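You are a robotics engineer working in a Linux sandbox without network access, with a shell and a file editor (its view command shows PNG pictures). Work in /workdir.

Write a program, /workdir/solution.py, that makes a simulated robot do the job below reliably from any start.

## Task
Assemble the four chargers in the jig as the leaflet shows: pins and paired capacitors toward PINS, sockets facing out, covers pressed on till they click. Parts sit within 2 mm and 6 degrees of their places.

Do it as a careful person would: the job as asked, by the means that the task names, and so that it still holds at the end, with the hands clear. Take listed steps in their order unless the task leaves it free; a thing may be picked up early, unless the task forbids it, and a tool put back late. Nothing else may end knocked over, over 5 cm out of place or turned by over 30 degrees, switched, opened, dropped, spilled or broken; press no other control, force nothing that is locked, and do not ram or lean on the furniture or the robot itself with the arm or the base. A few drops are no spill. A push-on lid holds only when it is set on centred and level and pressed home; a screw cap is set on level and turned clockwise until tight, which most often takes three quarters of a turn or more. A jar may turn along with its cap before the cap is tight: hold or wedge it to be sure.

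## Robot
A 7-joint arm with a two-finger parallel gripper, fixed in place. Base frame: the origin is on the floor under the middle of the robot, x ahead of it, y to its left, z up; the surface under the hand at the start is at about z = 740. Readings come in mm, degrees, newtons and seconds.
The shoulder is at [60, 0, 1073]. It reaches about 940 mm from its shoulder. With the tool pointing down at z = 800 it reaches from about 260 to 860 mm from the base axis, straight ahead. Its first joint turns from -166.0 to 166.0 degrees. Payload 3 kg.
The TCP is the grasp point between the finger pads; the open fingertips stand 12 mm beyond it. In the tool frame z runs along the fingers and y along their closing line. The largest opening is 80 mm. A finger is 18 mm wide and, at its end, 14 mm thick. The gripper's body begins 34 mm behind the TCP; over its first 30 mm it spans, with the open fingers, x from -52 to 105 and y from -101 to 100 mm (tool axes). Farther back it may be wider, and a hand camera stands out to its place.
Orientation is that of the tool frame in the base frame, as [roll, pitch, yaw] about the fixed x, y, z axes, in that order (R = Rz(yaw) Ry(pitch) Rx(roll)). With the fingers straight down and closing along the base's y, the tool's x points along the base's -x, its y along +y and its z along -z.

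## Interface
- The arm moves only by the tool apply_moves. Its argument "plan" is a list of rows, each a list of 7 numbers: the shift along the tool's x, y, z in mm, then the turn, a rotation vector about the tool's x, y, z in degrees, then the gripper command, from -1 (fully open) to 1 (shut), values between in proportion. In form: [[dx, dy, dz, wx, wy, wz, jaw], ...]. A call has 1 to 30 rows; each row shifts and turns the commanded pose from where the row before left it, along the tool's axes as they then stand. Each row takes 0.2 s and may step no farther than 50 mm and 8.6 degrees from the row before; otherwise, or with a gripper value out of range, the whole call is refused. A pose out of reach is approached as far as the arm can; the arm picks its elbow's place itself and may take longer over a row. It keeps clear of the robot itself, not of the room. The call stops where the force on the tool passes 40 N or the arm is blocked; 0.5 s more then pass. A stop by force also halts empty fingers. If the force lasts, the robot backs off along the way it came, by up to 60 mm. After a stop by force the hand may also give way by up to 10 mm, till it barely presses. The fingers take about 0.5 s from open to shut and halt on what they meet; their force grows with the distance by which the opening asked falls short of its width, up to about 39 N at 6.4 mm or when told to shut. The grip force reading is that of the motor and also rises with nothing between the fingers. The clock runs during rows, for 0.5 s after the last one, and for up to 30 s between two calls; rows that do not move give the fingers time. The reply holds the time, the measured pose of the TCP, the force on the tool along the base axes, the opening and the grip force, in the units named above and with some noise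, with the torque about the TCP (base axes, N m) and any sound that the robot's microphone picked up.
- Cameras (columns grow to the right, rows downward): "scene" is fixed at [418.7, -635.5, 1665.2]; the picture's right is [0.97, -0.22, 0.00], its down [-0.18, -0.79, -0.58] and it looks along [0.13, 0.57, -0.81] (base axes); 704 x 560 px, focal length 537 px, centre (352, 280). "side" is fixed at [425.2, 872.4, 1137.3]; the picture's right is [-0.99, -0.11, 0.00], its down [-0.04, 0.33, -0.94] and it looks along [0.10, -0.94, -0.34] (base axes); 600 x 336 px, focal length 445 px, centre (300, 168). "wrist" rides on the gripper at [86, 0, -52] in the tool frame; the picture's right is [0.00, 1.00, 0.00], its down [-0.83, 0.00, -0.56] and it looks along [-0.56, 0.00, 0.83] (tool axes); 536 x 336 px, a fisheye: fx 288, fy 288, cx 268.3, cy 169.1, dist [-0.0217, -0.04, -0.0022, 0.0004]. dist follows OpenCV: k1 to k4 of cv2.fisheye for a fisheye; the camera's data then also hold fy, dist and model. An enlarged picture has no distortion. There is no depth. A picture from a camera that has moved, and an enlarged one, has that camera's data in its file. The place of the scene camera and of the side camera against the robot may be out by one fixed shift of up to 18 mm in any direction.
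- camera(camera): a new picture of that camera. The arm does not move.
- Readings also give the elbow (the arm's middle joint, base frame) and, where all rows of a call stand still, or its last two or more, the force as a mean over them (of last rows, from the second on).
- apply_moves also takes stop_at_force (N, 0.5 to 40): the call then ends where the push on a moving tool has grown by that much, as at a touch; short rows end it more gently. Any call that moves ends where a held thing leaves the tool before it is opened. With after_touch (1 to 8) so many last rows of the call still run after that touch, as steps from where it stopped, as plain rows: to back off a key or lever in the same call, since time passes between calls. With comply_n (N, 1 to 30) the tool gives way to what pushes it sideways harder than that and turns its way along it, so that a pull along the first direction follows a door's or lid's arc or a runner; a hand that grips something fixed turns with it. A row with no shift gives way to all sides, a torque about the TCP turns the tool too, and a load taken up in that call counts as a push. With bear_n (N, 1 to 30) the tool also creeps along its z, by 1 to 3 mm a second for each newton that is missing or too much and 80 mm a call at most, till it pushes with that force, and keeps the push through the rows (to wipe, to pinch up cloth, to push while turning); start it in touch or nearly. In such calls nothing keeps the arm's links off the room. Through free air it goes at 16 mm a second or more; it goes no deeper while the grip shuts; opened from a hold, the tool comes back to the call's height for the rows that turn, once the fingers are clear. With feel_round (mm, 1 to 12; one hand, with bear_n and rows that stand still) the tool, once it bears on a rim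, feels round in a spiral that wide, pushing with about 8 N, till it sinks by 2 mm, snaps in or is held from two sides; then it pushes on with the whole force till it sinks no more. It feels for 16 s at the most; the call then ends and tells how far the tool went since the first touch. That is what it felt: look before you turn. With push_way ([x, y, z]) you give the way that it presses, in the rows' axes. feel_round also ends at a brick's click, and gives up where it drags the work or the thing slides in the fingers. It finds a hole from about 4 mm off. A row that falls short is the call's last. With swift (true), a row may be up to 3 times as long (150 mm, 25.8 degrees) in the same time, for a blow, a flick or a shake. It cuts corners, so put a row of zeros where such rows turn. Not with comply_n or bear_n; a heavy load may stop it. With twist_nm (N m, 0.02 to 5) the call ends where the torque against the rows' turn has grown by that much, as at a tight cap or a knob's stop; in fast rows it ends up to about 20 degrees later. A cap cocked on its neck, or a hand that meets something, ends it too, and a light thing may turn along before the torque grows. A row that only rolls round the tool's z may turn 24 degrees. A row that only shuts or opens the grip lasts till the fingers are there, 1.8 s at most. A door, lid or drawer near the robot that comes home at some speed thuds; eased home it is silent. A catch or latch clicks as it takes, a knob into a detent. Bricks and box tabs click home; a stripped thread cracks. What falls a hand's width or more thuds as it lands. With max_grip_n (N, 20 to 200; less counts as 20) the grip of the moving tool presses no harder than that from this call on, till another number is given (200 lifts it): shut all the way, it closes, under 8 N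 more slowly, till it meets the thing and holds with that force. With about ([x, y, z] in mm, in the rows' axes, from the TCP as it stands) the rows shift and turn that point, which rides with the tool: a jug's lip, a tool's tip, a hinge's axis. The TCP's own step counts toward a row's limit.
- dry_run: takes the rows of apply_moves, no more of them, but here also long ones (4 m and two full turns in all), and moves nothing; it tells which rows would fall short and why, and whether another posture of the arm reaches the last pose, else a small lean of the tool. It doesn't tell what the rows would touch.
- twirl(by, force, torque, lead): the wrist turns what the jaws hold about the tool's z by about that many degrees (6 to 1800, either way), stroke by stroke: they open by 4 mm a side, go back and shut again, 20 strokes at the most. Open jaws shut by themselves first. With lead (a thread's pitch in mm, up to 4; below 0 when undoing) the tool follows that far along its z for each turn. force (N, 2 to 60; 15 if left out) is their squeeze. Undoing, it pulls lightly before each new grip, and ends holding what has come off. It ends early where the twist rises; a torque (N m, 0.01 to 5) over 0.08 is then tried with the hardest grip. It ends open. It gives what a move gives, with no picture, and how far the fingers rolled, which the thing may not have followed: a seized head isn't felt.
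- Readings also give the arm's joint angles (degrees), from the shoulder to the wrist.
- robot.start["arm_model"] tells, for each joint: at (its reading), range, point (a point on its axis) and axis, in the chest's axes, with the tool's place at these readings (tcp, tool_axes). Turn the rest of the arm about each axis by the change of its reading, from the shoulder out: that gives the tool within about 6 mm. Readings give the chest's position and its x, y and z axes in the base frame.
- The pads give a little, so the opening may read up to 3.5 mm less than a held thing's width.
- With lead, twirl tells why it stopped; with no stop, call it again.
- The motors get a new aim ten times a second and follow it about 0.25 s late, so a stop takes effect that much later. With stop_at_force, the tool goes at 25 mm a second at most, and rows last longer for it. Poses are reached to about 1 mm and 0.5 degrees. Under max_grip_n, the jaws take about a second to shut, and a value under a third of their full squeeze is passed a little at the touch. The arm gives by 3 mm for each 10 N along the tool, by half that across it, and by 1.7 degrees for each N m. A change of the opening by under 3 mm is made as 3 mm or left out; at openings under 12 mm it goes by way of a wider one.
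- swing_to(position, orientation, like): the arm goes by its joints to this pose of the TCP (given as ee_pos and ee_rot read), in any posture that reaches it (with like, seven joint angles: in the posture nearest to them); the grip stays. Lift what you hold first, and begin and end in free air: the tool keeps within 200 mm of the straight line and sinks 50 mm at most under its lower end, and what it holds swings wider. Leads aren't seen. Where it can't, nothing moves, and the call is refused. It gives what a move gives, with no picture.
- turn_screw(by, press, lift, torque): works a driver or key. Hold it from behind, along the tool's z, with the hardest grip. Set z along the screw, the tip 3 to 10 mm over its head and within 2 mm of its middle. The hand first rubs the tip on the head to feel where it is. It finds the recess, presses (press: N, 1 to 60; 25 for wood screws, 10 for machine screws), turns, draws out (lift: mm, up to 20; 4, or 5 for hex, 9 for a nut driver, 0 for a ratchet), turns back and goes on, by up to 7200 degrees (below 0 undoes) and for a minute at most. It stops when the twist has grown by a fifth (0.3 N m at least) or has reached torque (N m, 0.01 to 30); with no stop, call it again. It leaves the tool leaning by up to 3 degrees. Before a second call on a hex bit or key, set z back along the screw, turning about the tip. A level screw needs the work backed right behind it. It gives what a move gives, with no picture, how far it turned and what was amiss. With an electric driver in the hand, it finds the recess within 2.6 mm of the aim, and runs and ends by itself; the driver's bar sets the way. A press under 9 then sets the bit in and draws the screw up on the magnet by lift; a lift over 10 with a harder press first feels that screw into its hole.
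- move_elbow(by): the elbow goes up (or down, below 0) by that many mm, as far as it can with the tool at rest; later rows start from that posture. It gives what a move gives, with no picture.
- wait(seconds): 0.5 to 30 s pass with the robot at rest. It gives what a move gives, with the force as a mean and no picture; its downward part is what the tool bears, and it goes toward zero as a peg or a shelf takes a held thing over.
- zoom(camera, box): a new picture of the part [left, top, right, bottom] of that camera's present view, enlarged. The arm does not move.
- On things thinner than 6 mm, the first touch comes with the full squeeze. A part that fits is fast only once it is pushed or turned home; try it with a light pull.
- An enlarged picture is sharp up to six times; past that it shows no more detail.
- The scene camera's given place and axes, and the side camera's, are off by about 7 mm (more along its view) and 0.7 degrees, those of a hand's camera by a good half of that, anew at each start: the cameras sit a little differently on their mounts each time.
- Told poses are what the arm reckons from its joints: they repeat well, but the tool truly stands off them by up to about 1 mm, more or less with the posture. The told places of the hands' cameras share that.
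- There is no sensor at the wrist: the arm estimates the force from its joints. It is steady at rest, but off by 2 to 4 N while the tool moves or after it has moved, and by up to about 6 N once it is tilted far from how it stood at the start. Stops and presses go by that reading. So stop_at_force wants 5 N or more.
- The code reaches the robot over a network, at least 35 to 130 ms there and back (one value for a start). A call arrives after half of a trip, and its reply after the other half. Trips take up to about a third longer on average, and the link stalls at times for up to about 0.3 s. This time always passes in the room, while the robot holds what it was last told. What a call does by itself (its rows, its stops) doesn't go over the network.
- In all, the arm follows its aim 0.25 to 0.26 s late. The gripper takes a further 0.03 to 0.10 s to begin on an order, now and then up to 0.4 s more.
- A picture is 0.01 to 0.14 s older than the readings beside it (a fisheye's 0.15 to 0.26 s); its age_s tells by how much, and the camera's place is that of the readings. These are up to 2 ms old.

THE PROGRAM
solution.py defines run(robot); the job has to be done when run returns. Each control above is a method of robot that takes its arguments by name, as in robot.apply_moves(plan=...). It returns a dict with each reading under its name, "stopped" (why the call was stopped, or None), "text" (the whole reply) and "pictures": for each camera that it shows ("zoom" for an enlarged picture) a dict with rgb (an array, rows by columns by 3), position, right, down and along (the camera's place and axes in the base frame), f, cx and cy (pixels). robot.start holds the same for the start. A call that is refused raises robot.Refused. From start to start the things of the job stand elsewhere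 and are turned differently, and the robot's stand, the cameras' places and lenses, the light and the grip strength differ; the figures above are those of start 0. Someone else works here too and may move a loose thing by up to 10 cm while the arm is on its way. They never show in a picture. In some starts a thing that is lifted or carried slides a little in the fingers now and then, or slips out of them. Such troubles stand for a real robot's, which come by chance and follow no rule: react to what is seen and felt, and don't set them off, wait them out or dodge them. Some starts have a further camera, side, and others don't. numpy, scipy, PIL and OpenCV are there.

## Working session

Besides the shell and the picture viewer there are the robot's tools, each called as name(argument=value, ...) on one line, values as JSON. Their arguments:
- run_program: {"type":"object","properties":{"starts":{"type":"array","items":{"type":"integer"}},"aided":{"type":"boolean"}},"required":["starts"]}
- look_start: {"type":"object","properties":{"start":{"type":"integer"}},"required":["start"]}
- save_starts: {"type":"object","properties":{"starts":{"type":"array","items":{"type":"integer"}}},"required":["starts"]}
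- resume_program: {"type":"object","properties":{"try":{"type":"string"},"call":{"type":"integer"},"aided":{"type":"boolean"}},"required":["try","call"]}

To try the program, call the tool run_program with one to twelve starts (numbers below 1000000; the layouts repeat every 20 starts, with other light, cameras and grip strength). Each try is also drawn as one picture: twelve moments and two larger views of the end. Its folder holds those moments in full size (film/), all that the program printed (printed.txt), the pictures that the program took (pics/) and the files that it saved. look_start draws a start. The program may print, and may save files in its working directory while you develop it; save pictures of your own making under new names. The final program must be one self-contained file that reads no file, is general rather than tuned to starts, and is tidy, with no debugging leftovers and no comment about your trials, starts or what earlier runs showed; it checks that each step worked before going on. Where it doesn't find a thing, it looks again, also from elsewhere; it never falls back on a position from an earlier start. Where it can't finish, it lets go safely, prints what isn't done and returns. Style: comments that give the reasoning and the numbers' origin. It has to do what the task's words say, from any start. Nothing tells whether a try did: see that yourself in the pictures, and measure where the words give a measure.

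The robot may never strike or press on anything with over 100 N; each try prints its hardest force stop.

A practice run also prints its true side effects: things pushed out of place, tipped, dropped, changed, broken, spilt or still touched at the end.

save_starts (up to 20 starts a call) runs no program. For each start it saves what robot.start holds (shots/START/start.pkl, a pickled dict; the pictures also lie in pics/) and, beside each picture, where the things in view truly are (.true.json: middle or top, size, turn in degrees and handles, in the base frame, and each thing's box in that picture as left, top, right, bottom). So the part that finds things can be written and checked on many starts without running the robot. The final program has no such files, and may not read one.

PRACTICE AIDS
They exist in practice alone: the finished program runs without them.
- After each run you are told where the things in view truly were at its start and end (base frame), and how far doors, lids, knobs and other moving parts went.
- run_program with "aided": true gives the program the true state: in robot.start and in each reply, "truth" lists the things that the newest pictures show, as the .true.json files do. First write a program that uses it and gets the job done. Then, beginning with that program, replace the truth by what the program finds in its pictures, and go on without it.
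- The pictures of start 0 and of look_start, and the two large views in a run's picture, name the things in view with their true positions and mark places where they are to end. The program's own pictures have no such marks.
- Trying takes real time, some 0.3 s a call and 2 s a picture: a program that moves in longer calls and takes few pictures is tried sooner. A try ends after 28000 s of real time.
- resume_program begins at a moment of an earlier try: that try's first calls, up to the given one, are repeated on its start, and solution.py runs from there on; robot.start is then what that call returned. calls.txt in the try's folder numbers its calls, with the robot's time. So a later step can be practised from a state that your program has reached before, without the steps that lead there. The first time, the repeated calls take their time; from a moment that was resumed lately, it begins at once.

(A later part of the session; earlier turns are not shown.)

```bash
cd /workdir/dev; cat p5_calib.py p6_survey.py
```

```text
def sighting(view, jig):
    """The jig as one view has it. The camera may sit 10 mm off, which is 20 between opposite views."""
    best = Match(jig, 0.0, 0.0)
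    for x, y in sorted(itertools.product((0, -8, 8, -16, 16), repeat=2), key=norm):
        if best.support < 0.75:
            match = fit([view], JIG, jig @ flat(x, y, 0), (4, 4, 4, 0.4, 0.4, 0.6), (), BLUE)
            best = max(best, match, key=lambda m: m.support)
    return best.frame


def reconcile(views, jig):
    """Shifts the jig, and the camera on its mount, so that the views roughly agree on where the jig is."""
    sightings = [sighting(view, jig) for view in views]
    # The last rows keep the mount's shift small where the views leave it open, as along the vertical.
    terms = [np.hstack([np.eye(3), -view.told[:3, :3]]) for view in views] + [0.2 * np.eye(6)[3:]]
    shifts = np.linalg.lstsq(np.vstack(terms), np.r_[np.ravel([s[:3, 3] for s in sightings]), 0, 0, 0], rcond=None)[0]
    for view in views:
        view.frame = view.told @ pose(shifts[3:])
    return flat(*shifts[:3], yaw_of(jig) + np.mean([yaw_of(inv(jig) @ s) for s in sightings]))


def calibrate(views, jig, rise):
    """Finds the jig's pose and the camera's seat on its mount from views of the jig from all round.

    rise: how far off the jig's height may be.
    """
    mount = inv(views[0].told) @ views[0].frame
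    for reach in (4.0, 2.5, 1.2, 1.2):
        found = [Edges(view, JIG, jig, (), BLUE, reach) for view in views]
        # Unknowns: the jig, the mount, and a small shift per view for the arm's own error.
        slopes = [np.hstack([e.slopes(jig), -e.slopes(e.view.frame)]
                            + [e.slopes(jig)[:, [0, 1, 5]] * (e is other) for other in found]) for e in found]
        spread = np.r_[5, 5, rise, 1e-4, 1e-4, 2, 4, 4, 4, 0.5, 0.5, 0.5, np.tile((0.1, 0.1, 0.04), len(views))]
        prior = np.zeros(len(spread))
        prior[6:12] = -np.r_[mount[:3, 3], turn_of(mount)]
        change = settle(np.concatenate(slopes), np.concatenate([e.offset for e in found]),
                        np.concatenate([e.strength for e in found]), np.zeros(len(spread)), prior, spread,
                        np.geomspace(reach / 2, reach / 5, 6))
        jig, mount = jig @ nudge(change[:6]), mount @ nudge(change[6:12])
        for view in views:
            view.frame = view.told @ mount
    return jig, mount, float(np.mean([agreement(e.offset, e.strength, 0.7).max(1).mean() for e in found]))


# ---------------------------------------------------------------------------
# Finding things on the table
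# ---------------------------------------------------------------------------

class Sheet:
    """A level grid of square cells round a frame: columns along its x, rows along its y."""

    def __init__(self, frame, low, high, cell):
        self.frame, self.cell = frame @ flat(*low, 0), cell
        self.size = tuple(int((b - a) / cell) + 1 for a, b in zip(low, high))

    def blank(self, value=0.0):
        return np.full(self.size[::-1], value, np.float32)

    def cells(self, points):
        return carry(inv(self.frame), points)[..., :2] / self.cell

    def place(self, cell):
        return carry(self.frame, (cell[0] * self.cell, cell[1] * self.cell, 0))

    def plan(self, *bodies):
        """The outline from above of each solid of these bodies, in cells."""
        return [self.cells(carry(frame, corners)) for shape, frame in bodies for corners in shape.corners]

    def lay(self, view, image, height=0.0):
        """An image of the view as it falls on the grid at this height over it, and 0 where it ends."""
        lens = np.array([[view.f, 0, view.centre[0]], [0, view.f, view.centre[1]], [0, 0, 1]])
        plane = (inv(view.frame) @ raised(self.frame, height))[:3, [0, 1, 3]] * (self.cell, self.cell, 1)
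        return cv2.warpPerspective(image, lens @ plane, self.size, flags=cv2.INTER_LINEAR | cv2.WARP_INVERSE_MAP)


def paint(image, outlines, value=1.0):
    """Fills the convex hull of each set of pixels."""
    for pixels in filter(len, outlines):
        cv2.fillConvexPoly(image, cv2.convexHull(np.round(pixels * 16).astype(np.int32)), value, shift=4)
    return image


def spot_jig(view, level_z):
    """Where the pattern of the jig's orange guides matches a wide view best, and how well (-1 to 1)."""
    redness = (view.soft[..., 0] - view.soft[..., 2]) / (view.soft.sum(2) + 30)
    small = Sheet(np.eye(4), (-81, -171), (93, 171), 3.0)
    pattern = small.blank(-0.6)
    paint(pattern, [small.cells(JIG.corners[-1])], 0.0)
    paint(pattern, [small.cells(corners) for corners in JIG.corners[:-1]], 1.0)
    pattern = cv2.GaussianBlur(pattern, (0, 0), 1)
    best = (-1.0, None)
    middle = view.on_level(np.array(view.rgb.shape[1::-1]) / 2, level_z)
    for yaw in range(0, 360, 2):
        sheet = Sheet(flat(*middle, yaw), (-540, -540), (540, 540), 3.0)
        laid = cv2.GaussianBlur(sheet.lay(view, redness, 3), (0, 0), 1)
        laid[::2] += 0.02                   # faint stripes, or the match would be undefined on blank ground
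        _, score, _, corner = cv2.minMaxLoc(cv2.matchTemplate(laid, pattern, cv2.TM_CCOEFF_NORMED))
        if score > best[0]:
            best = score, flat(*sheet.place(corner), yaw) @ inv(small.frame)
    return best


def table_colour(views, jig):
    """The middling colour of a band round the jig, most of which is bare table."""
    band = carry(jig, [(x, y, -PLATE) for x in range(-160, 171, 10) for y in range(-250, 251, 10)
                       if abs(x) > 100 or abs(y) > 180])
    pixels = [view.project(band) for view in views]
    return np.median(np.vstack([v.pick(v.soft, p[None])[0][v.holds(p)] for v, p in zip(views, pixels)]), axis=0)


# Images of 0 and 1: not hidden by the fingers; covered by a thing; bare table; white; the pink pad.
Masks = collections.namedtuple("Masks", "seen thing bare white pink")


def masks(view, table):
    """Sorts a view's pixels by their colour against the table's, which takes out the light and the camera."""
    red, green, blue = np.moveaxis(view.soft / table, 2, 0).astype(np.float32) + 1e-3
    warmth = red / blue
    # White, black and card are all greyer than the blue table, by 1.5 and more. Upright black faces
    # mirror its blue, but are half as bright as the table beside them, while shadows are soft.
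    plain = ((abs(warmth - 1) < 0.2) & (blue > 0.4)).astype(np.float32)
    beside = cv2.blur(plain * blue, (61, 61)) / (cv2.blur(plain, (61, 61)) + 1e-3)
    thing = ((warmth > 1.3) | (blue < 0.65 * beside) | (blue < 0.25)).astype(np.uint8)
    gaps, _ = ndimage.label(thing == 0)
    thing[np.bincount(gaps.ravel())[gaps] < 400] = 1            # blue ports and capacitors
    # Of the pale things, white has 1.45 times as much red as green and the pad 1.9 times.
    pale = (warmth > 1.5) & (warmth < 3) & (blue > 0.7)
    shape, tool = view.hand
    seen = paint(np.ones_like(plain), [view.project(carry(tool, np.vstack(shape.corners)))], 0.0)
    seen = cv2.erode(seen, np.ones((9, 9)))
    return Masks(seen, seen * thing, seen * (1 - thing) * (warmth > 0.75),
                 seen * pale * (red < 1.67 * green), seen * pale * (red > 1.67 * green))


def likely_places(sheet, covered, shape, rest):
    """Poses at which the shape's plan is covered and a band round it is bare, each with its score."""
    reach = 2 * int(shape.radius / 2 + 5)
    small = Sheet(np.eye(4), (-reach, -reach), (reach, reach), sheet.cell)
    plan = paint(small.blank(), small.plan((shape, rest @ pose(-shape.middle))))
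    centred = pose(-small.place(ndimage.center_of_mass(plan)[::-1]) - carry(rest, shape.middle) * (1, 1, 0)) @ rest
    size = [fft.next_fast_len(n + len(plan)) for n in covered.shape]
    spectrum = fft.rfft2(covered, size)
    best, turned = sheet.blank(-1), sheet.blank()
    for yaw in range(0, 360, 6):
        plan = paint(small.blank(), small.plan((shape, flat(0, 0, 0, yaw) @ centred)))
        band = cv2.dilate(plan, np.ones((7, 7))) - cv2.dilate(plan, np.ones((3, 3)))
        score = fft.irfft2(spectrum * fft.rfft2((plan / plan.sum() - band / band.sum())[::-1, ::-1], size), size)
        score = score[len(plan) // 2:, len(plan) // 2:][:len(best), :best.shape[1]]
        turned[score > best] = yaw
        best = np.maximum(best, score)
    places = []
    while best.max() > 0.55:
        _, score, _, cell = cv2.minMaxLoc(best)
        places.append((score, flat(*sheet.place(cell), yaw_of(sheet.frame) + turned[cell[::-1]]), centred))
        cv2.circle(best, cell, int(0.4 * reach), -1, -1)
    return places


def best_views(views, point, count):
    """The closest views that show the point with room round it and clear of the fingers."""
    def shows(view):
        fingertips = view.project(carry(view.hand[1], (0, 0, FINGERTIP)))
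        pixel = view.project(point)
        return view.holds(pixel, 30) and (abs(pixel[0] - fingertips[0]) > 80 or pixel[1] < fingertips[1] - 50)

    return sorted(filter(shows, views), key=lambda view: norm(view.place - point))[:count]


def port_outward(views, frame):
    """Above 0 if a socket block at this pose shows its blue port toward -x and its gold strips toward +x."""
    total = 0.0
    for view, face in itertools.product(views, (-1, 1)):
        facing = face * unit(carry(inv(frame), view.place))[0]
        if facing > 0.25:
            # On the face: the port's tongue, the two strips, and plain plastic.
            spots = [[(-2, 10), (2, 10), (0, 9), (0, 10.5)], [(-8, 5), (8, 5), (-8, 9), (8, 9)],
                     [(-13, 8), (13, 8), (-13, 5), (13, 5)]]
            colours = view.pick(view.soft, view.project(carry(frame, np.insert(spots, 0, 0, axis=2) + (6.4 * face, 0, 0))))
            tongue, strips, plain = ((colours[..., 2] - colours[..., 0]) / (colours.sum(2) + 20)).mean(1)
            total -= face * facing * (tongue + strips - 2 * plain)
    return total


def right_way_round(kind, views, frame):
    """Edges do not tell a socket block's two faces apart, but their colours do."""
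    return frame @ flat(0, 0, 0, 180) if kind.role == "socket" and port_outward(views, frame) < 0 else frame


class Survey:
    """What views from all round tell about the table: its parts, its bare places, and all else on it."""

    def __init__(self, views, jig, wanted):
        self.views, self.table = views, table_colour(views, jig)
        # The sheet covers what the arm can reach on the jig's side.
        self.sheet = sheet = Sheet(jig @ flat(0, 0, -PLATE), (-330, -700), (480, 700), 2.0)
        self.masks = Masks(*zip(*[masks(view, self.table) for view in views]))
        self.count = self.votes(self.masks.seen, 3) + 1e-3
        # A cell is covered if nearly all views agree; beside a thing, some see the table.
        self.covered = np.clip((self.votes(self.masks.thing, 3) / self.count - 0.6) / 0.3, 0, 1)
        self.parts = self.recognise(collections.Counter(wanted))
        known = cv2.dilate(paint(sheet.blank(), sheet.plan((JIG, jig), *[p.body for p in self.parts])), np.ones((11, 11)))
        self.top = np.maximum(known, self.votes(self.masks.bare, 0)) > 0.5          # where there is table
        # What no view shows counts as taken, but for the strip at the robot's own foot.
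        unseen = (self.count < 0.5) & (np.arange(sheet.size[0]) * sheet.cell > 150)
        other = (self.covered > 0.5) & (known == 0) | unseen
        self.fixtures = self.heights(cv2.morphologyEx(other.astype(np.float32), cv2.MORPH_OPEN, np.ones((3, 3))))

    def strays(self, kind):
        """The places of small things that were not recognised, those nearest in size to this kind first."""
        patches, _ = ndimage.label(self.fixtures > 0)
        size = np.prod((kind.shape.high - kind.shape.low)[:2]) / self.sheet.cell ** 2
        misfits = abs(np.log(np.bincount(patches.ravel())[1:] / size))
        return [self.sheet.place(np.argwhere(patches == n + 1).mean(0)[::-1]) for n in np.argsort(misfits) if misfits[n] < 1.5]

    def explain(self, part):
        """Takes a part that was found later out of the things that stand in the way."""
        plan = cv2.dilate(paint(self.sheet.blank(), self.sheet.plan(part.body)), np.ones((17, 17)))
        patches, _ = ndimage.label(self.fixtures > 0)
        within = np.bincount(patches.ravel(), plan.ravel()) > 0.8 * np.bincount(patches.ravel())
        self.fixtures[within[patches]] = 0

    def votes(self, images, height):
        return sum(self.sheet.lay(view, image, height) for view, image in zip(self.views, images))

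    def heights(self, footprints):
        """How high the things that are not parts may stand."""
        # Each reaches at most to where some view looks past it onto the table or the low pad, and
        # none but the leaflet is taller than the bins' 120 mm.
        clear = [cv2.erode(seen - thing + pink * thing, np.ones((5, 5))) for seen, thing, _, _, pink in zip(*self.masks)]
        heights = self.sheet.blank(124)
        for height in (110, 80, 60, 45, 30, 18):
            heights[self.votes(clear, height) > 0.9] = height
        # The pad's tallest component stands 40 mm high.
        heights[paint(self.sheet.blank(), [self.largest(self.masks.pink, footprints)]) * heights > 45] = 45
        # The leaflet leans back from its foot, rising 1.22 mm for each mm.
        paper = cv2.dilate(paint(self.sheet.blank(), [self.largest(self.masks.white, footprints)]), np.ones((9, 1)))
        rows = paper.any(1)
        foot = ndimage.minimum_filter1d(np.where(rows, paper.argmax(1), paper.shape[1]), 31)
        behind = (np.arange(paper.shape[1]) - foot[:, None]) * self.sheet.cell
        heights = np.where(rows[:, None] & (behind > -6), 1.25 * (behind + 6), heights).astype(np.float32)
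        # At their sides, the bins' rims overhang their feet by 9 mm.
        heights *= footprints
        return np.maximum(heights, cv2.dilate(heights * (heights == 124), np.ones((9, 3))))

    def largest(self, images, footprints):
        """The cells of the largest patch that most views show in this colour, if it is over 10 cm square."""
        patches, _ = ndimage.label((self.votes(images, 3) / self.count > 0.5) * footprints)
        sizes = np.bincount(patches.ravel(), footprints.ravel() * (patches.ravel() > 0))
        return np.argwhere((patches == sizes.argmax()) & (sizes.max() > 2500))[:, ::-1]

    def recognise(self, wanted):
        """Tries each kind wherever its plan matches, and keeps those that the edges bear out best."""
        sheet = self.sheet
        blues = [seen * view.soft[..., 2] / np.float32(self.table[2]) for view, seen in zip(self.views, self.masks.seen)]
        brightness = cv2.blur(self.votes(blues, 12) / (self.votes(self.masks.seen, 12) + 1e-3), (5, 5))
        guesses = [(kind, *place) for kind in wanted for place in likely_places(sheet, self.covered, kind.shape, np.eye(4))]
        tried = []
        for kind, score, spot, centred in guesses:
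            rival = max(s for _, s, other, _ in guesses if norm(other[:2, 3] - spot[:2, 3]) < 20)
            column, row = np.round(sheet.cells(spot[:3, 3])).astype(int)
            near = best_views(self.views, spot[:3, 3], 4)
            if near and score > rival - 0.2 and kind.brightness[0] < brightness[row, column] < kind.brightness[1]:
                for flip in (0, 180) if kind.role in ("board", "pins") else (0,):
                    match = fit(near, kind.shape, spot @ flat(0, 0, 0, flip) @ centred, (2, 2, 1, 0.01, 0.01, 3), (), BLUE)
                    if match.support > 0.45:
                        # A plan that matches 0.1 better is worth 20 mm of edges.
                        tried.append((match.evidence + 200 * score, kind, right_way_round(kind, near, match.frame)))
        parts, taken = [], sheet.blank()
        for _, kind, frame in sorted(tried, key=lambda t: -t[0]):
            plan = paint(sheet.blank(), sheet.plan((kind.shape, frame)))
            if wanted[kind] and (plan * taken).sum() < 0.2 * plan.sum():
                parts.append(Part(kind, frame))
                wanted[kind] -= 1
                taken += plan
        return parts
```

```bash
cd /workdir/dev; cat p7_plan.py p8_hunt.py
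```

```text
# ---------------------------------------------------------------------------
# Room to move in, and grasps. Choices are weighed by prices; from 100 on a choice is out.
# ---------------------------------------------------------------------------

class Ground:
    """The heights of everything on the table, for telling how much room there is round a point."""

    LEVELS = np.array([0.5, 4, 7, 10.5, 13, 15, 17, 19.5, 22, 24.5, 28, 32, 35, 40, 45, 50, 55, 60, 70, 80, 95,
                       110, 124, 150, 180, 220])

    def __init__(self, sheet, bodies, fixtures=0):
        self.sheet = sheet
        self.table = sheet.frame[2, 3]
        solids = [carry(frame, corners) for shape, frame in bodies for corners in shape.corners]
        heights = sheet.blank()
        for corners in sorted(solids, key=lambda c: c[:, 2].max()):
            paint(heights, [sheet.cells(corners)], corners[:, 2].max() - self.table)
        self.heights = heights = np.maximum(heights, fixtures)

        def distance(inside):
            return cv2.distanceTransform(inside.astype(np.uint8), cv2.DIST_L2, 5).clip(0, 200) * sheet.cell

        self.gaps = np.array([distance(heights <= level) - distance(heights > level) for level in self.LEVELS])

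    def gap(self, points):
        """How far each point is, sideways, from anything that stands higher; below 0 inside it."""
        layer = np.searchsorted(self.LEVELS, points[..., 2] - self.table, "right") - 1
        cells = self.sheet.cells(points)
        gaps = ndimage.map_coordinates(self.gaps, [layer, cells[..., 1], cells[..., 0]], order=1, mode="nearest")
        return np.where(layer < 0, -30, gaps)

    def crowding(self, tool, opening, shifts=np.zeros(3)):
        """A price for too little room, at this pose or for each shift of it along its own axes.

        The fingers feel their way, so 3 mm are enough round them; the rest of the hand wants 8 mm
        round it and 6 under it.
        """
        shifts = shifts[..., None, :]
        fingers_gap = self.gap(carry(tool, finger_points(opening) + shifts)).min(-1)
        hand_gap = self.gap(carry(raised(tool, -6), HAND + shifts)).min(-1)
        return np.interp(fingers_gap, (-6, 0, 1, 3), (100, 25, 8, 0)) + np.interp(hand_gap, (-3, 0, 8), (100, 25, 0))


def awkward(arm, ground, tool):
    """The arm's strain, and a price for its wrist coming down on things.

    The wrist is 120 mm thick, and on its left the forearm's end stands out by another 75 mm.
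    """
    wrist = arm.wrist(tool)
    left = unit(np.cross(wrist - arm.shoulder, tool[:3, 2]))
    return arm.strain(tool) + np.interp(ground.gap(np.array([wrist, wrist + 75 * left]) - 65 * UP).min(), (30, 70), (100, 0))


Grasp = collections.namedtuple("Grasp", "price tool opening width")

RESTING = 12.0      # the price of setting a part down once more to take it anew
SPARES = (7, 3.5)   # room between each open finger and the part: ample, or where space is short


def handle_grasp(handle, side, pitch):
    """The tool on a handle, in the part's frame: the pads' lowest corner over its middle."""
    tool = hand_pose((0, 0, 0), side, pitch)
    corner = carry(tool, (-9 * pitch / 25, 0, FINGERTIP))
    lowest = carry(tool, FINGERS)[:, 2].min()
    return pose((handle.x - corner[0], handle.y - corner[1], handle.tips - lowest)) @ tool


def pinches(part, tool):
    """Where the pads would hold a part firmly, for a tool that is shifted from this pose at its middle.

    Gives the shifts along the tool's axes, the widths held, and prices.
    """
    cell, kind = 1.5, part.kind
    frame = inv(tool) @ part.frame
    surface, clutter = carry(frame, kind.skin), carry(frame, kind.clutter)
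    low, high = surface.min(0), surface.max(0)
    # A pad covers x from -9 to 9 and z from -9 to 12. A window of 15 x 17 cells is 1.5 mm larger all
    # round, and its core as much smaller: what the pad may meet, and what it is sure to meet.
    corner = low[::2] - (12, 22)
    size = ((high - low)[::2] / cell).astype(int) + 32
    # The fingertips go from 3 mm into the part on, but stop before it meets the hand, 46 mm behind them.
    i, k = np.mgrid[0:size[0] - 28:2, 1:min(size[1] - 28, 26)].reshape(2, -1)

    def windows(points, side):
        relief = np.full(size, -99, np.float32)
        np.maximum.at(relief, tuple(((points[:, ::2] - corner) / cell).round().astype(int).T), side * points[:, 1])
        return sliding_window_view(relief, (15, 17))[i, k]

    def span(touching):
        return touching.argmax(1), touching.shape[1] - 1 - touching[:, ::-1].argmax(1)

    faces, spans, price = [], [], 0
    for side in (1, -1):
        around = windows(surface, side)
        core = around[:, 2:-2, 2:-2]
        face = core.max((1, 2))
        touch = core > face[:, None, None] - 1          # the pads give by 1 mm and more
        # A part that rises on beyond the core would meet the pad's edge with a slope, and be squeezed out.
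        rise = np.maximum(around, windows(clutter, side)).max((1, 2)) - face
        price = (price + np.interp(rise, (0.3, 1.2, 2), (0, 3, 100))
                 + np.interp(touch.sum((1, 2)) * cell ** 2, (8, 15, 40, 80), (100, 6, 1.5, 0)))
        faces.append(face)
        spans.append(np.array([span(touch.any(2)), span(touch.any(1))]))
    width = faces[0] + faces[1]
    # Contacts that do not face each other turn the part, unless friction holds it: safe to 20 degrees.
    offset = np.maximum(0, np.maximum(spans[0][:, 0] - spans[1][:, 1], spans[1][:, 0] - spans[0][:, 1]))
    skew = np.degrees(np.arctan2(np.hypot(*offset) * cell, width))
    shifts = np.column_stack([corner[0] + (i + 7) * cell, (faces[0] - faces[1]) / 2, corner[1] + (k + 7) * cell])
    lever = np.linalg.norm(((shifts + (0, 0, 6)) @ tool[:3, :3].T)[:, :2], axis=1)
    price += np.interp(skew, (0, 10, 20, 30), (0, 3, 12, 100)) + lever / 10
    good = (price < 40) & (width > 7) & (width < 70)
    return shifts[good], width[good], price[good]


SPHERE = cKDTree(directions(3))


@functools.lru_cache(maxsize=None)
def rests(kind):
    """For a part let go with each direction of SPHERE pointing up: which is up once it lies, and a price."""
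    faces = ConvexHull(kind.hull - kind.skin.mean(0)).equations
    rest = SPHERE.data
    for _ in range(12):
        # It rolls onto the face that is under its middle, and on from there till it stays.
        rest = -faces[(rest @ faces[:, :3].T / faces[:, 3]).argmax(1), :3]
    # Each quarter turn from upright takes another pinch to undo. Where its weight lies is only known
    # roughly, so the worst of the 19 nearest directions counts, which are within 7 degrees.
    wrong = (2 * RESTING * between(rest, UP) / 90)[SPHERE.query(SPHERE.data, 19)[1]].max(1)
    return rest, wrong + kind.shape.radius * np.interp(between(rest, SPHERE.data), (0, 30, 90), (0, 1 / 4, 1 / 3))


# How the hand can lean: at -24 degrees of pitch its camera nears the table, at 26 of roll its side.
ROLLS = (0, -6, 6, -12, 12, -18, 18, -26, 26)
LEANS = np.array([(pitch, roll) for pitch in range(-24, 97, 4) for roll in ROLLS if pitch < 50 or abs(roll) < 15])
LEAN_UPS = np.array([hand_pose((0, 0, 0), 0, *lean)[2, :3] for lean in LEANS])
FINGERS_LOW, HAND_LOW = [(points @ LEAN_UPS.T).min(0) for points in (FINGERS, HAND)]


def landings(kind, frame):
    """Prices of how a part at this pose in the tool comes to lie, if it is let go at each of LEANS."""
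    return rests(kind)[1][SPHERE.query(LEAN_UPS @ frame[:3, :3])[1]] + abs(LEANS) @ (0.05, 0.2)


def layings(kind, frame, width, shifts=np.zeros(3)):
    """Prices of setting such a part down by each of LEANS; with shifts of the tool there is a row for each."""
    # Where the opened fingers or the hand reach lower than the part, it has that far to fall.
    lowest = np.minimum(FINGERS_LOW - np.multiply.outer(width / 2 + 4, abs(LEAN_UPS[:, 1])), HAND_LOW - 6)
    fall = (carry(frame, kind.hull) @ LEAN_UPS.T).min(0) - (shifts @ LEAN_UPS.T + lowest)
    return landings(kind, frame) + np.interp(fall, (-1, 3, 12, 40), (0, 3, 20, 100))


@functools.lru_cache(maxsize=None)
def hand_turns():
    """Orientations of the hand to try for a pinch, with their prices, cheapest first."""
    ways = itertools.product(np.arange(0, 360, 7.5), range(-24, 49, 6), ROLLS)
    return sorted(((0.1 * abs(pitch) + 0.3 * abs(roll), hand_pose((0, 0, 0), heading, pitch, roll))
                   for heading, pitch, roll in ways), key=lambda way: way[0])


def squared(frame, place):
    """A level pose at this place whose y runs along the frame's."""
    return flat(*place, math.degrees(math.atan2(-frame[0, 1], frame[1, 1])))


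def plan_grasp(arm, ground, part, extra, limit=100):
    """The cheapest grasp under the limit, or None; extra(tool) adds to the price.

    The part's handle comes first. Where the hand has no room or reach for that, or the part does not
    stand upright, any firm pinch will do from which it can be set down in a better way.
    """
    kind, handle = part.kind, part.kind.handle
    best = Grasp(limit, None, 0, 0)
    for side, pitch, spare in itertools.product((0, 180), range(-12, 13, 4), SPARES):
        # Pitch leaves the pads flat on the part, but lifts one corner; 4.5 mm must stay in their grip.
        if handle.top - handle.tips >= 4.5 + abs(pitch) / 10:
            tool, opening = part.frame @ handle_grasp(handle, side, pitch), handle.width + 2 * spare
            price = (0.12 * abs(pitch) + (SPARES[0] - spare) / 2 + extra(tool) + awkward(arm, ground, tool)
                     + ground.crowding(tool, opening))
            if price < best.price:
                best = Grasp(price, tool, opening, handle.width)
    square = squared(part.frame, part.middle)
    inward = pose(0.7 * kind.shape.radius * unit((arm.shoulder - part.middle) * (1, 1, 0)))
    for cost, turned in hand_turns():
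        if RESTING + cost >= best.price:
            break
        tool = square @ turned
        cost += RESTING + extra(tool)
        # Skip what no shift along the part could make good.
        least = cost + landings(kind, inv(tool) @ part.frame).min()
        if (least >= best.price or least + min(arm.strain(tool), arm.strain(inward @ tool)) >= best.price
                or ground.gap(carry(raised(tool, 15), HAND)).min() < -kind.shape.radius):
            continue
        shifts, widths, prices = pinches(part, tool)
        prices += cost + layings(kind, inv(tool) @ part.frame, widths, shifts).min(1)
        for spare in SPARES:
            n = np.flatnonzero(prices < best.price)
            openings = np.minimum(widths[n] + 2 * spare + 2, 80)
            # The fingers want room on their way in, at the grip, and as they shut.
            totals = prices[n] + (SPARES[0] - spare) / 2 + np.max(
                [ground.crowding(backed(tool, by), gap, shifts[n]) for by, gap in ((15, openings), (0, openings), (0, widths[n]))], 0)
            for m in np.argsort(totals)[:8]:
                there = tool @ pose(shifts[n[m]])
                price = totals[m] + awkward(arm, ground, there) if totals[m] < best.price else best.price
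                if price < best.price:
                    best = Grasp(price, there, openings[m], widths[n[m]])
    return best if best.tool is not None else None


def laid(held, lean, opening):
    """For setting a part down at the origin with this lean: the tool's pose, and the part's once it lies."""
    kind, tool = held.kind, hand_pose((0, 0, 0), 0, *lean)
    frame = tool @ held.frame
    foot = min(carry(frame, kind.hull), key=lambda point: point[2])
    # It rolls about its lowest point.
    rest = rests(kind)[0][SPHERE.query(frame[2, :3])[1]]
    lying = pose(foot, turn(swing(frame[:3, :3] @ rest, UP))) @ pose(-foot) @ frame
    centre = carry(lying, kind.shape.middle) * (1, 1, 0)
    lowest = min(foot[2], carry(tool, finger_points(opening))[:, 2].min() - 1.5, carry(tool, HAND)[:, 2].min() - 7)
    return pose(-centre - lowest * UP) @ tool, pose(-centre - carry(lying, kind.hull)[:, 2].min() * UP) @ lying


def retakes(kind, lying):
    """Grasps by which a part that lies at the origin may be taken again."""
    if lying[2, 2] > 0.9:
        return [lying @ handle_grasp(kind.handle, side, 0) for side in (0, 180)]
    # One that is not yet upright is taken with the camera low on the side of its top, to be pitched up.
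    tools = [squared(lying, 18 * UP) @ hand_pose((0, 0, 0), side, -18) for side in (0, 180)]
    return [tool for tool in tools if tool[:3, 0] @ lying[:3, 2] > -0.5]


def plan_place(arm, ground, top, held):
    """Where on the table to let go of the held part: the tool's pose, and the part's once it has settled.

    There has to be room both for this grip and for the next one.
    """
    kind, sheet, opening = held.kind, ground.sheet, arm.width + 12
    room = np.minimum(ground.gaps[0], cv2.distanceTransform(top.astype(np.uint8), cv2.DIST_L2, 5) * sheet.cell)
    spots = []
    for row, column in np.argwhere(room[::8, ::8] > 0) * 8:
        spot = sheet.place((column, row))
        # 30 mm round the part let the fingers down; it is kept off the ends of the arm's reach.
        spots.append((np.interp(room[row, column] - kind.shape.radius, (-20, 0, 15, 30), (200, 60, 15, 0))
                      + np.interp(norm(spot[:2] - arm.shoulder[:2]), (280, 380, 660, 760), (100, 0, 0, 100))
                      + norm(spot[:2] - arm.tool[:2, 3]) / 100, spot))
    spots.sort(key=lambda spot: spot[0])
    prices, best, heading = layings(kind, held.frame, arm.width), (np.inf, None, None), arm.split(arm.tool)[5]
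    # Few places suit a hand that is pitched far over, so the best of the gentler leans are tried as well.
    for lean in sorted({np.where(LEANS[:, 0] <= most, prices, np.inf).argmin() for most in (44, 80, 96)}, key=prices.take):
        tool, lying = laid(held, LEANS[lean], opening)
        again = retakes(kind, lying)
        for (cost, spot), yaw in itertools.product(spots[:600], range(0, 360, 20)):
            price, place = prices[lean] + cost, flat(*spot, yaw)
            if price >= best[0]:
                break
            stops = place @ tool, place @ withdrawn(tool), place @ raised(tool, 30)
            price += max(awkward(arm, ground, stop) for stop in stops) + abs(arm.split(stops[0])[5] - heading) / 100
            if price < best[0]:
                price += max(ground.crowding(stop, opening) for stop in stops[:2])
                price += min(awkward(arm, ground, place @ r) + ground.crowding(place @ r, kind.handle.width + 14) for r in again)
            if price < best[0]:
                best = price, place @ tool, place @ lying
    return best[1:]


def plan_route(arm, ground, points, start, end):
    """Poses from over start to over end, for a hand whose outline is these points in the tool frame.

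    The way is as low as 12 mm of room allows, so that a part that slips has not far to fall; after
    a bump it is higher than the bins. Near tall things or at full stretch it leads by way of places
    nearer the robot, where the hand can turn.
    """
    def over(frame, height):
        return raised(frame, max(0, ground.table + height - carry(frame, points)[:, 2].min()))

    def drawn_in(frame, distance, lean, height):
        numbers = arm.split(frame)
        numbers[1] = min(numbers[1], distance)
        numbers[3:5] *= lean
        return over(arm.join(numbers), height)

    best = (np.inf, None)
    ways = itertools.product((140, 200) if arm.bumped else (33, 48, 62, 90, 140, 200), (900, 720, 640, 540), (1, 0))
    for cost, height, distance, lean in sorted((h / 15 + (900 - d) / 150 + 1 - l, h, d, l) for h, d, l in ways):
        if cost >= best[0]:
            break
        route = [over(start, height), drawn_in(start, distance, lean, height),
                 drawn_in(end, distance, lean, height), over(end, height)]
        poses = [p for a, b in zip(route, route[1:]) for p in arm.path(a, b, 15)]
        room = np.array([ground.gap(carry(raised(p, -12), points)).min() for p in poses])
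        cost += np.interp(room, (-20, 0, 12), (100, 10, 0)).sum() / 3
        # A way is not blamed for a strain that its ends have anyway.
        cost += max(awkward(arm, ground, p) for p in [start, end] + poses)
        if cost < best[0]:
            best = cost, route
    return best[1]


# ---------------------------------------------------------------------------
# Searching for a part that has fallen, and may lie any way up or lean on anything
# ---------------------------------------------------------------------------

SLANTS = 8          # edges are sorted by their direction in the picture, 22.5 degrees to a class
TILE = 33.0         # the search goes by squares of this size, within which perspective hardly changes


def slant_of(dx, dy):
    return np.arctan2(dy, dx) * SLANTS / math.pi


class Strays:
    """The edges in a view that none of the bodies accounts for.

    For each slant, a coarse map tells how near each cell is to such an edge. The mean around each
    cell is taken off, so clutter as such earns nothing.
    """

    MARGIN = 30     # blank cells round the maps, more than any shift within a tile

    def __init__(self, view, bodies, cell):
        self.view, self.cell = view, cell
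        even = 16 * np.sqrt(view.soft + 4)          # evens out the steps between dark and between bright faces
        dx, dy = cv2.Sobel(even, -1, 1, 0), cv2.Sobel(even, -1, 0, 1)
        channel = np.hypot(dx, dy).argmax(2)[..., None]
        dx, dy = [np.take_along_axis(d, channel, 2)[..., 0] for d in (dx, dy)]
        # Sobel's kernel gives 8 times the step: edges start at 5 levels a pixel and are followed down to 3.
        edges = cv2.Canny(dx.astype(np.int16), dy.astype(np.int16), 24, 40, L2gradient=True)
        for shape, frame in bodies:
            points, along, _ = shape.samples(1.0)
            points, along = carry(frame, points), along @ frame[:3, :3].T
            for pixel in view.project(points[visible_edges(view.place, points, along, bodies, BLUE)[0]]):
                cv2.circle(edges, np.round(pixel).astype(int).tolist(), 2, 0, -1)
        shape, tool = view.hand
        paint(edges, [view.project(carry(tool, np.vstack(shape.corners)))], 0)
        slant, maps = slant_of(dy, -dx), []
        rows, columns = [np.arange(0, size - 1, cell).round().astype(int) for size in edges.shape]
        for k in range(SLANTS):
            others = (edges == 0) | (abs(wrap(slant - k, SLANTS)) > 0.9)
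            distance = cv2.distanceTransform(others.astype(np.uint8), cv2.DIST_L2, 3)[np.ix_(rows, columns)]
            near = np.exp(-0.5 * np.minimum(distance / cell, 9) ** 2)
            maps.append(np.pad(near - cv2.GaussianBlur(near, (0, 0), 5), self.MARGIN))
        self.maps = np.array(maps)

    def cells(self, points):
        """Where points fall, as indices into one flattened map."""
        return np.round(self.view.project(points) / self.cell + self.MARGIN).astype(int) @ (1, self.maps.shape[2])


class Postures:
    """All the ways a kind of part may be turned, and the edges that it shows from each side."""

    def __init__(self, kind):
        shape = kind.shape
        # Steps of turn that move the part's ends by 7 mm at most.
        step = min(14, math.degrees(7 / shape.radius))
        # Half a turn about its own axis is enough for a part that looks the same from both ends.
        spins = turn(np.outer(np.arange(0, 360 if kind.role in ("board", "pins") else 180, step), UP))
        # Parts mostly lie flat, so those postures come first.
        ups = sorted(directions(step), key=lambda up: -abs(up[2]))
        self.axes = np.concatenate([turn(swing(UP, up)) @ spins for up in ups])
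        self.batches = np.array_split(np.arange(len(self.axes)), len(self.axes) // 6000 + 1)
        points, along, _ = shape.samples(2.0)
        self.sides = directions(14)
        shown = np.array([visible_edges(shape.middle + 250 * side, points, along, [(shape, np.eye(4))], BLUE)[0]
                          for side in self.sides])
        some = np.flatnonzero(shown.any(0))
        some = some[::1 + len(some) // 220]
        self.points, self.along, self.shown = points[some], along[some], shown[:, some]
        # Each posture is placed with its middle over the origin and its lowest point level with it.
        self.places = -self.axes @ shape.middle
        self.places[:, 2] = -(self.axes[:, 2] @ kind.hull.T).min(1)

    def votes(self, batch, strays, centre, shifts):
        """How well the edges of each posture in a batch fall on the stray ones, at each of these shifts from centre."""
        view, axes = strays.view, self.axes[batch]
        posture, point = np.nonzero(self.shown[(unit(view.place - centre) @ axes @ self.sides.T).argmax(1)])
        weights = 1 / np.sqrt(np.bincount(posture)[posture])
        points, along = [np.einsum("nij,nj->ni", axes[posture], v[point]) for v in (self.points, self.along)]
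        points += centre + self.places[batch][posture]
        pixels = view.project(points)
        slants = np.round(slant_of(*(view.project(points + along) - pixels).T)).astype(int) % SLANTS
        inside = view.holds(pixels)
        # Points that share a cell and a slant share a column, so all postures take one matrix product.
        used, column = np.unique((slants * strays.maps[0].size + strays.cells(points))[inside], return_inverse=True)
        steps, step = np.unique(strays.cells(centre + shifts) - strays.cells(centre), return_inverse=True)
        edges = sparse.csr_matrix((weights[inside], (posture[inside], column)), (len(axes), len(used)), np.float32)
        return (edges @ strays.maps.take(used[:, None] + steps, mode="clip"))[:, step]


postures = functools.lru_cache(maxsize=None)(Postures)


def could_lie(ground, kind, frame, leeway):
    """Whether a part at this pose rests on something without reaching into anything, give or take leeway."""
    points = carry(frame, kind.skin[::7])
    return (ground.gap(points + leeway * UP) < -leeway).mean() < 0.03 and ground.gap(points - leeway * UP).min() < leeway


def guess_poses(kind, batch, strays, ground, centres):
    """The likeliest poses of a part within the tiles at these centres, no two of them alike."""
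    ways, shape, guesses = postures(kind), kind.shape, []
    across, heights = np.linspace(-TILE / 2, TILE / 2, 11), np.arange(0, 34, 3.4)
    for centre in centres:
        # The part's lowest point is on the table, or on one of the things that stand round here.
        near = ground.gap(centre + np.outer(heights - 2, UP)) < 0.7 * shape.radius + TILE / 2
        shifts = np.array(list(itertools.product(across, across, heights[near])))
        score = sum(ways.votes(batch, s, centre, shifts) for s in strays)
        score, best = score.max(1), score.argmax(1)
        guesses += [(score[n], pose(centre + shifts[best[n]] + ways.places[batch[n]], ways.axes[batch[n]]))
                    for n in np.argsort(-score)[:150]]
    frames = []
    for _, frame in sorted(guesses, key=lambda guess: -guess[0]):
        if (len(frames) < 12
                and all(apart(frame, f) > 18 or norm(carry(frame, shape.middle) - carry(f, shape.middle)) > 6 for f in frames)
                and could_lie(ground, kind, frame, 5)):
            frames.append(frame)
    return frames


def hunt(views, kind, place, sheet, bodies):
    """The pose of a part of this kind that lies within 11 cm of the place, or None; bodies is all else."""
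    ground, shape = Ground(sheet, bodies), kind.shape
    place = np.r_[place[:2], ground.table]
    bodies = [(s, f) for s, f in bodies if norm(f[:2, 3] - place[:2]) < s.radius + 170]
    strays = [Strays(view, bodies, (1.3 + shape.radius / 50) / view.grain(place)) for view in views]

    def refined(frame, spread=2.0):
        match = fit(views, *kind.body(frame), np.repeat((spread, 2 * spread), 3), bodies, BLUE, frame @ pose(shape.middle))
        return match if could_lie(ground, kind, match.frame, 2.5) else Match(match.frame, 0.0, -np.inf)

    def best_of(matches):
        return max([best, *matches], key=lambda match: match.evidence)

    # Turned over, or slid along by the 8.6 mm pitch of a shell's ribs, a part fits nearly as well; so these are compared.
    alike = [kind.half_turn(axis) for axis in range(3)] + [flat(x, 0, 0) for x in (-8.6, 8.6)]
    # Farther tiles and steeper postures are only searched while nothing convincing has turned up.
    tiles = place + TILE * np.pad(sorted(itertools.product(range(-3, 4), repeat=2), key=norm), ((0, 0), (0, 1)))
    best = Match(None, 0.0, -np.inf)
    for batch, centres in itertools.product(postures(kind).batches, (tiles[:9], tiles[9:37])):
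        before, best = best, best_of(map(refined, guess_poses(kind, batch, strays, ground, centres)))
        if best is not before:
            best = best_of([refined(best.frame, 0.7)])
            best = best_of(refined(best.frame @ change, spread) for change in alike for spread in (2, 1))
            best = best_of([refined(best.frame, 0.7)])
        if best.support > 0.65:
            break
    # Among so many postures some fit by chance, with up to 0.5 support; the true one has 0.6 or more.
    return right_way_round(kind, views, best.frame) if best.support > 0.53 else None
```

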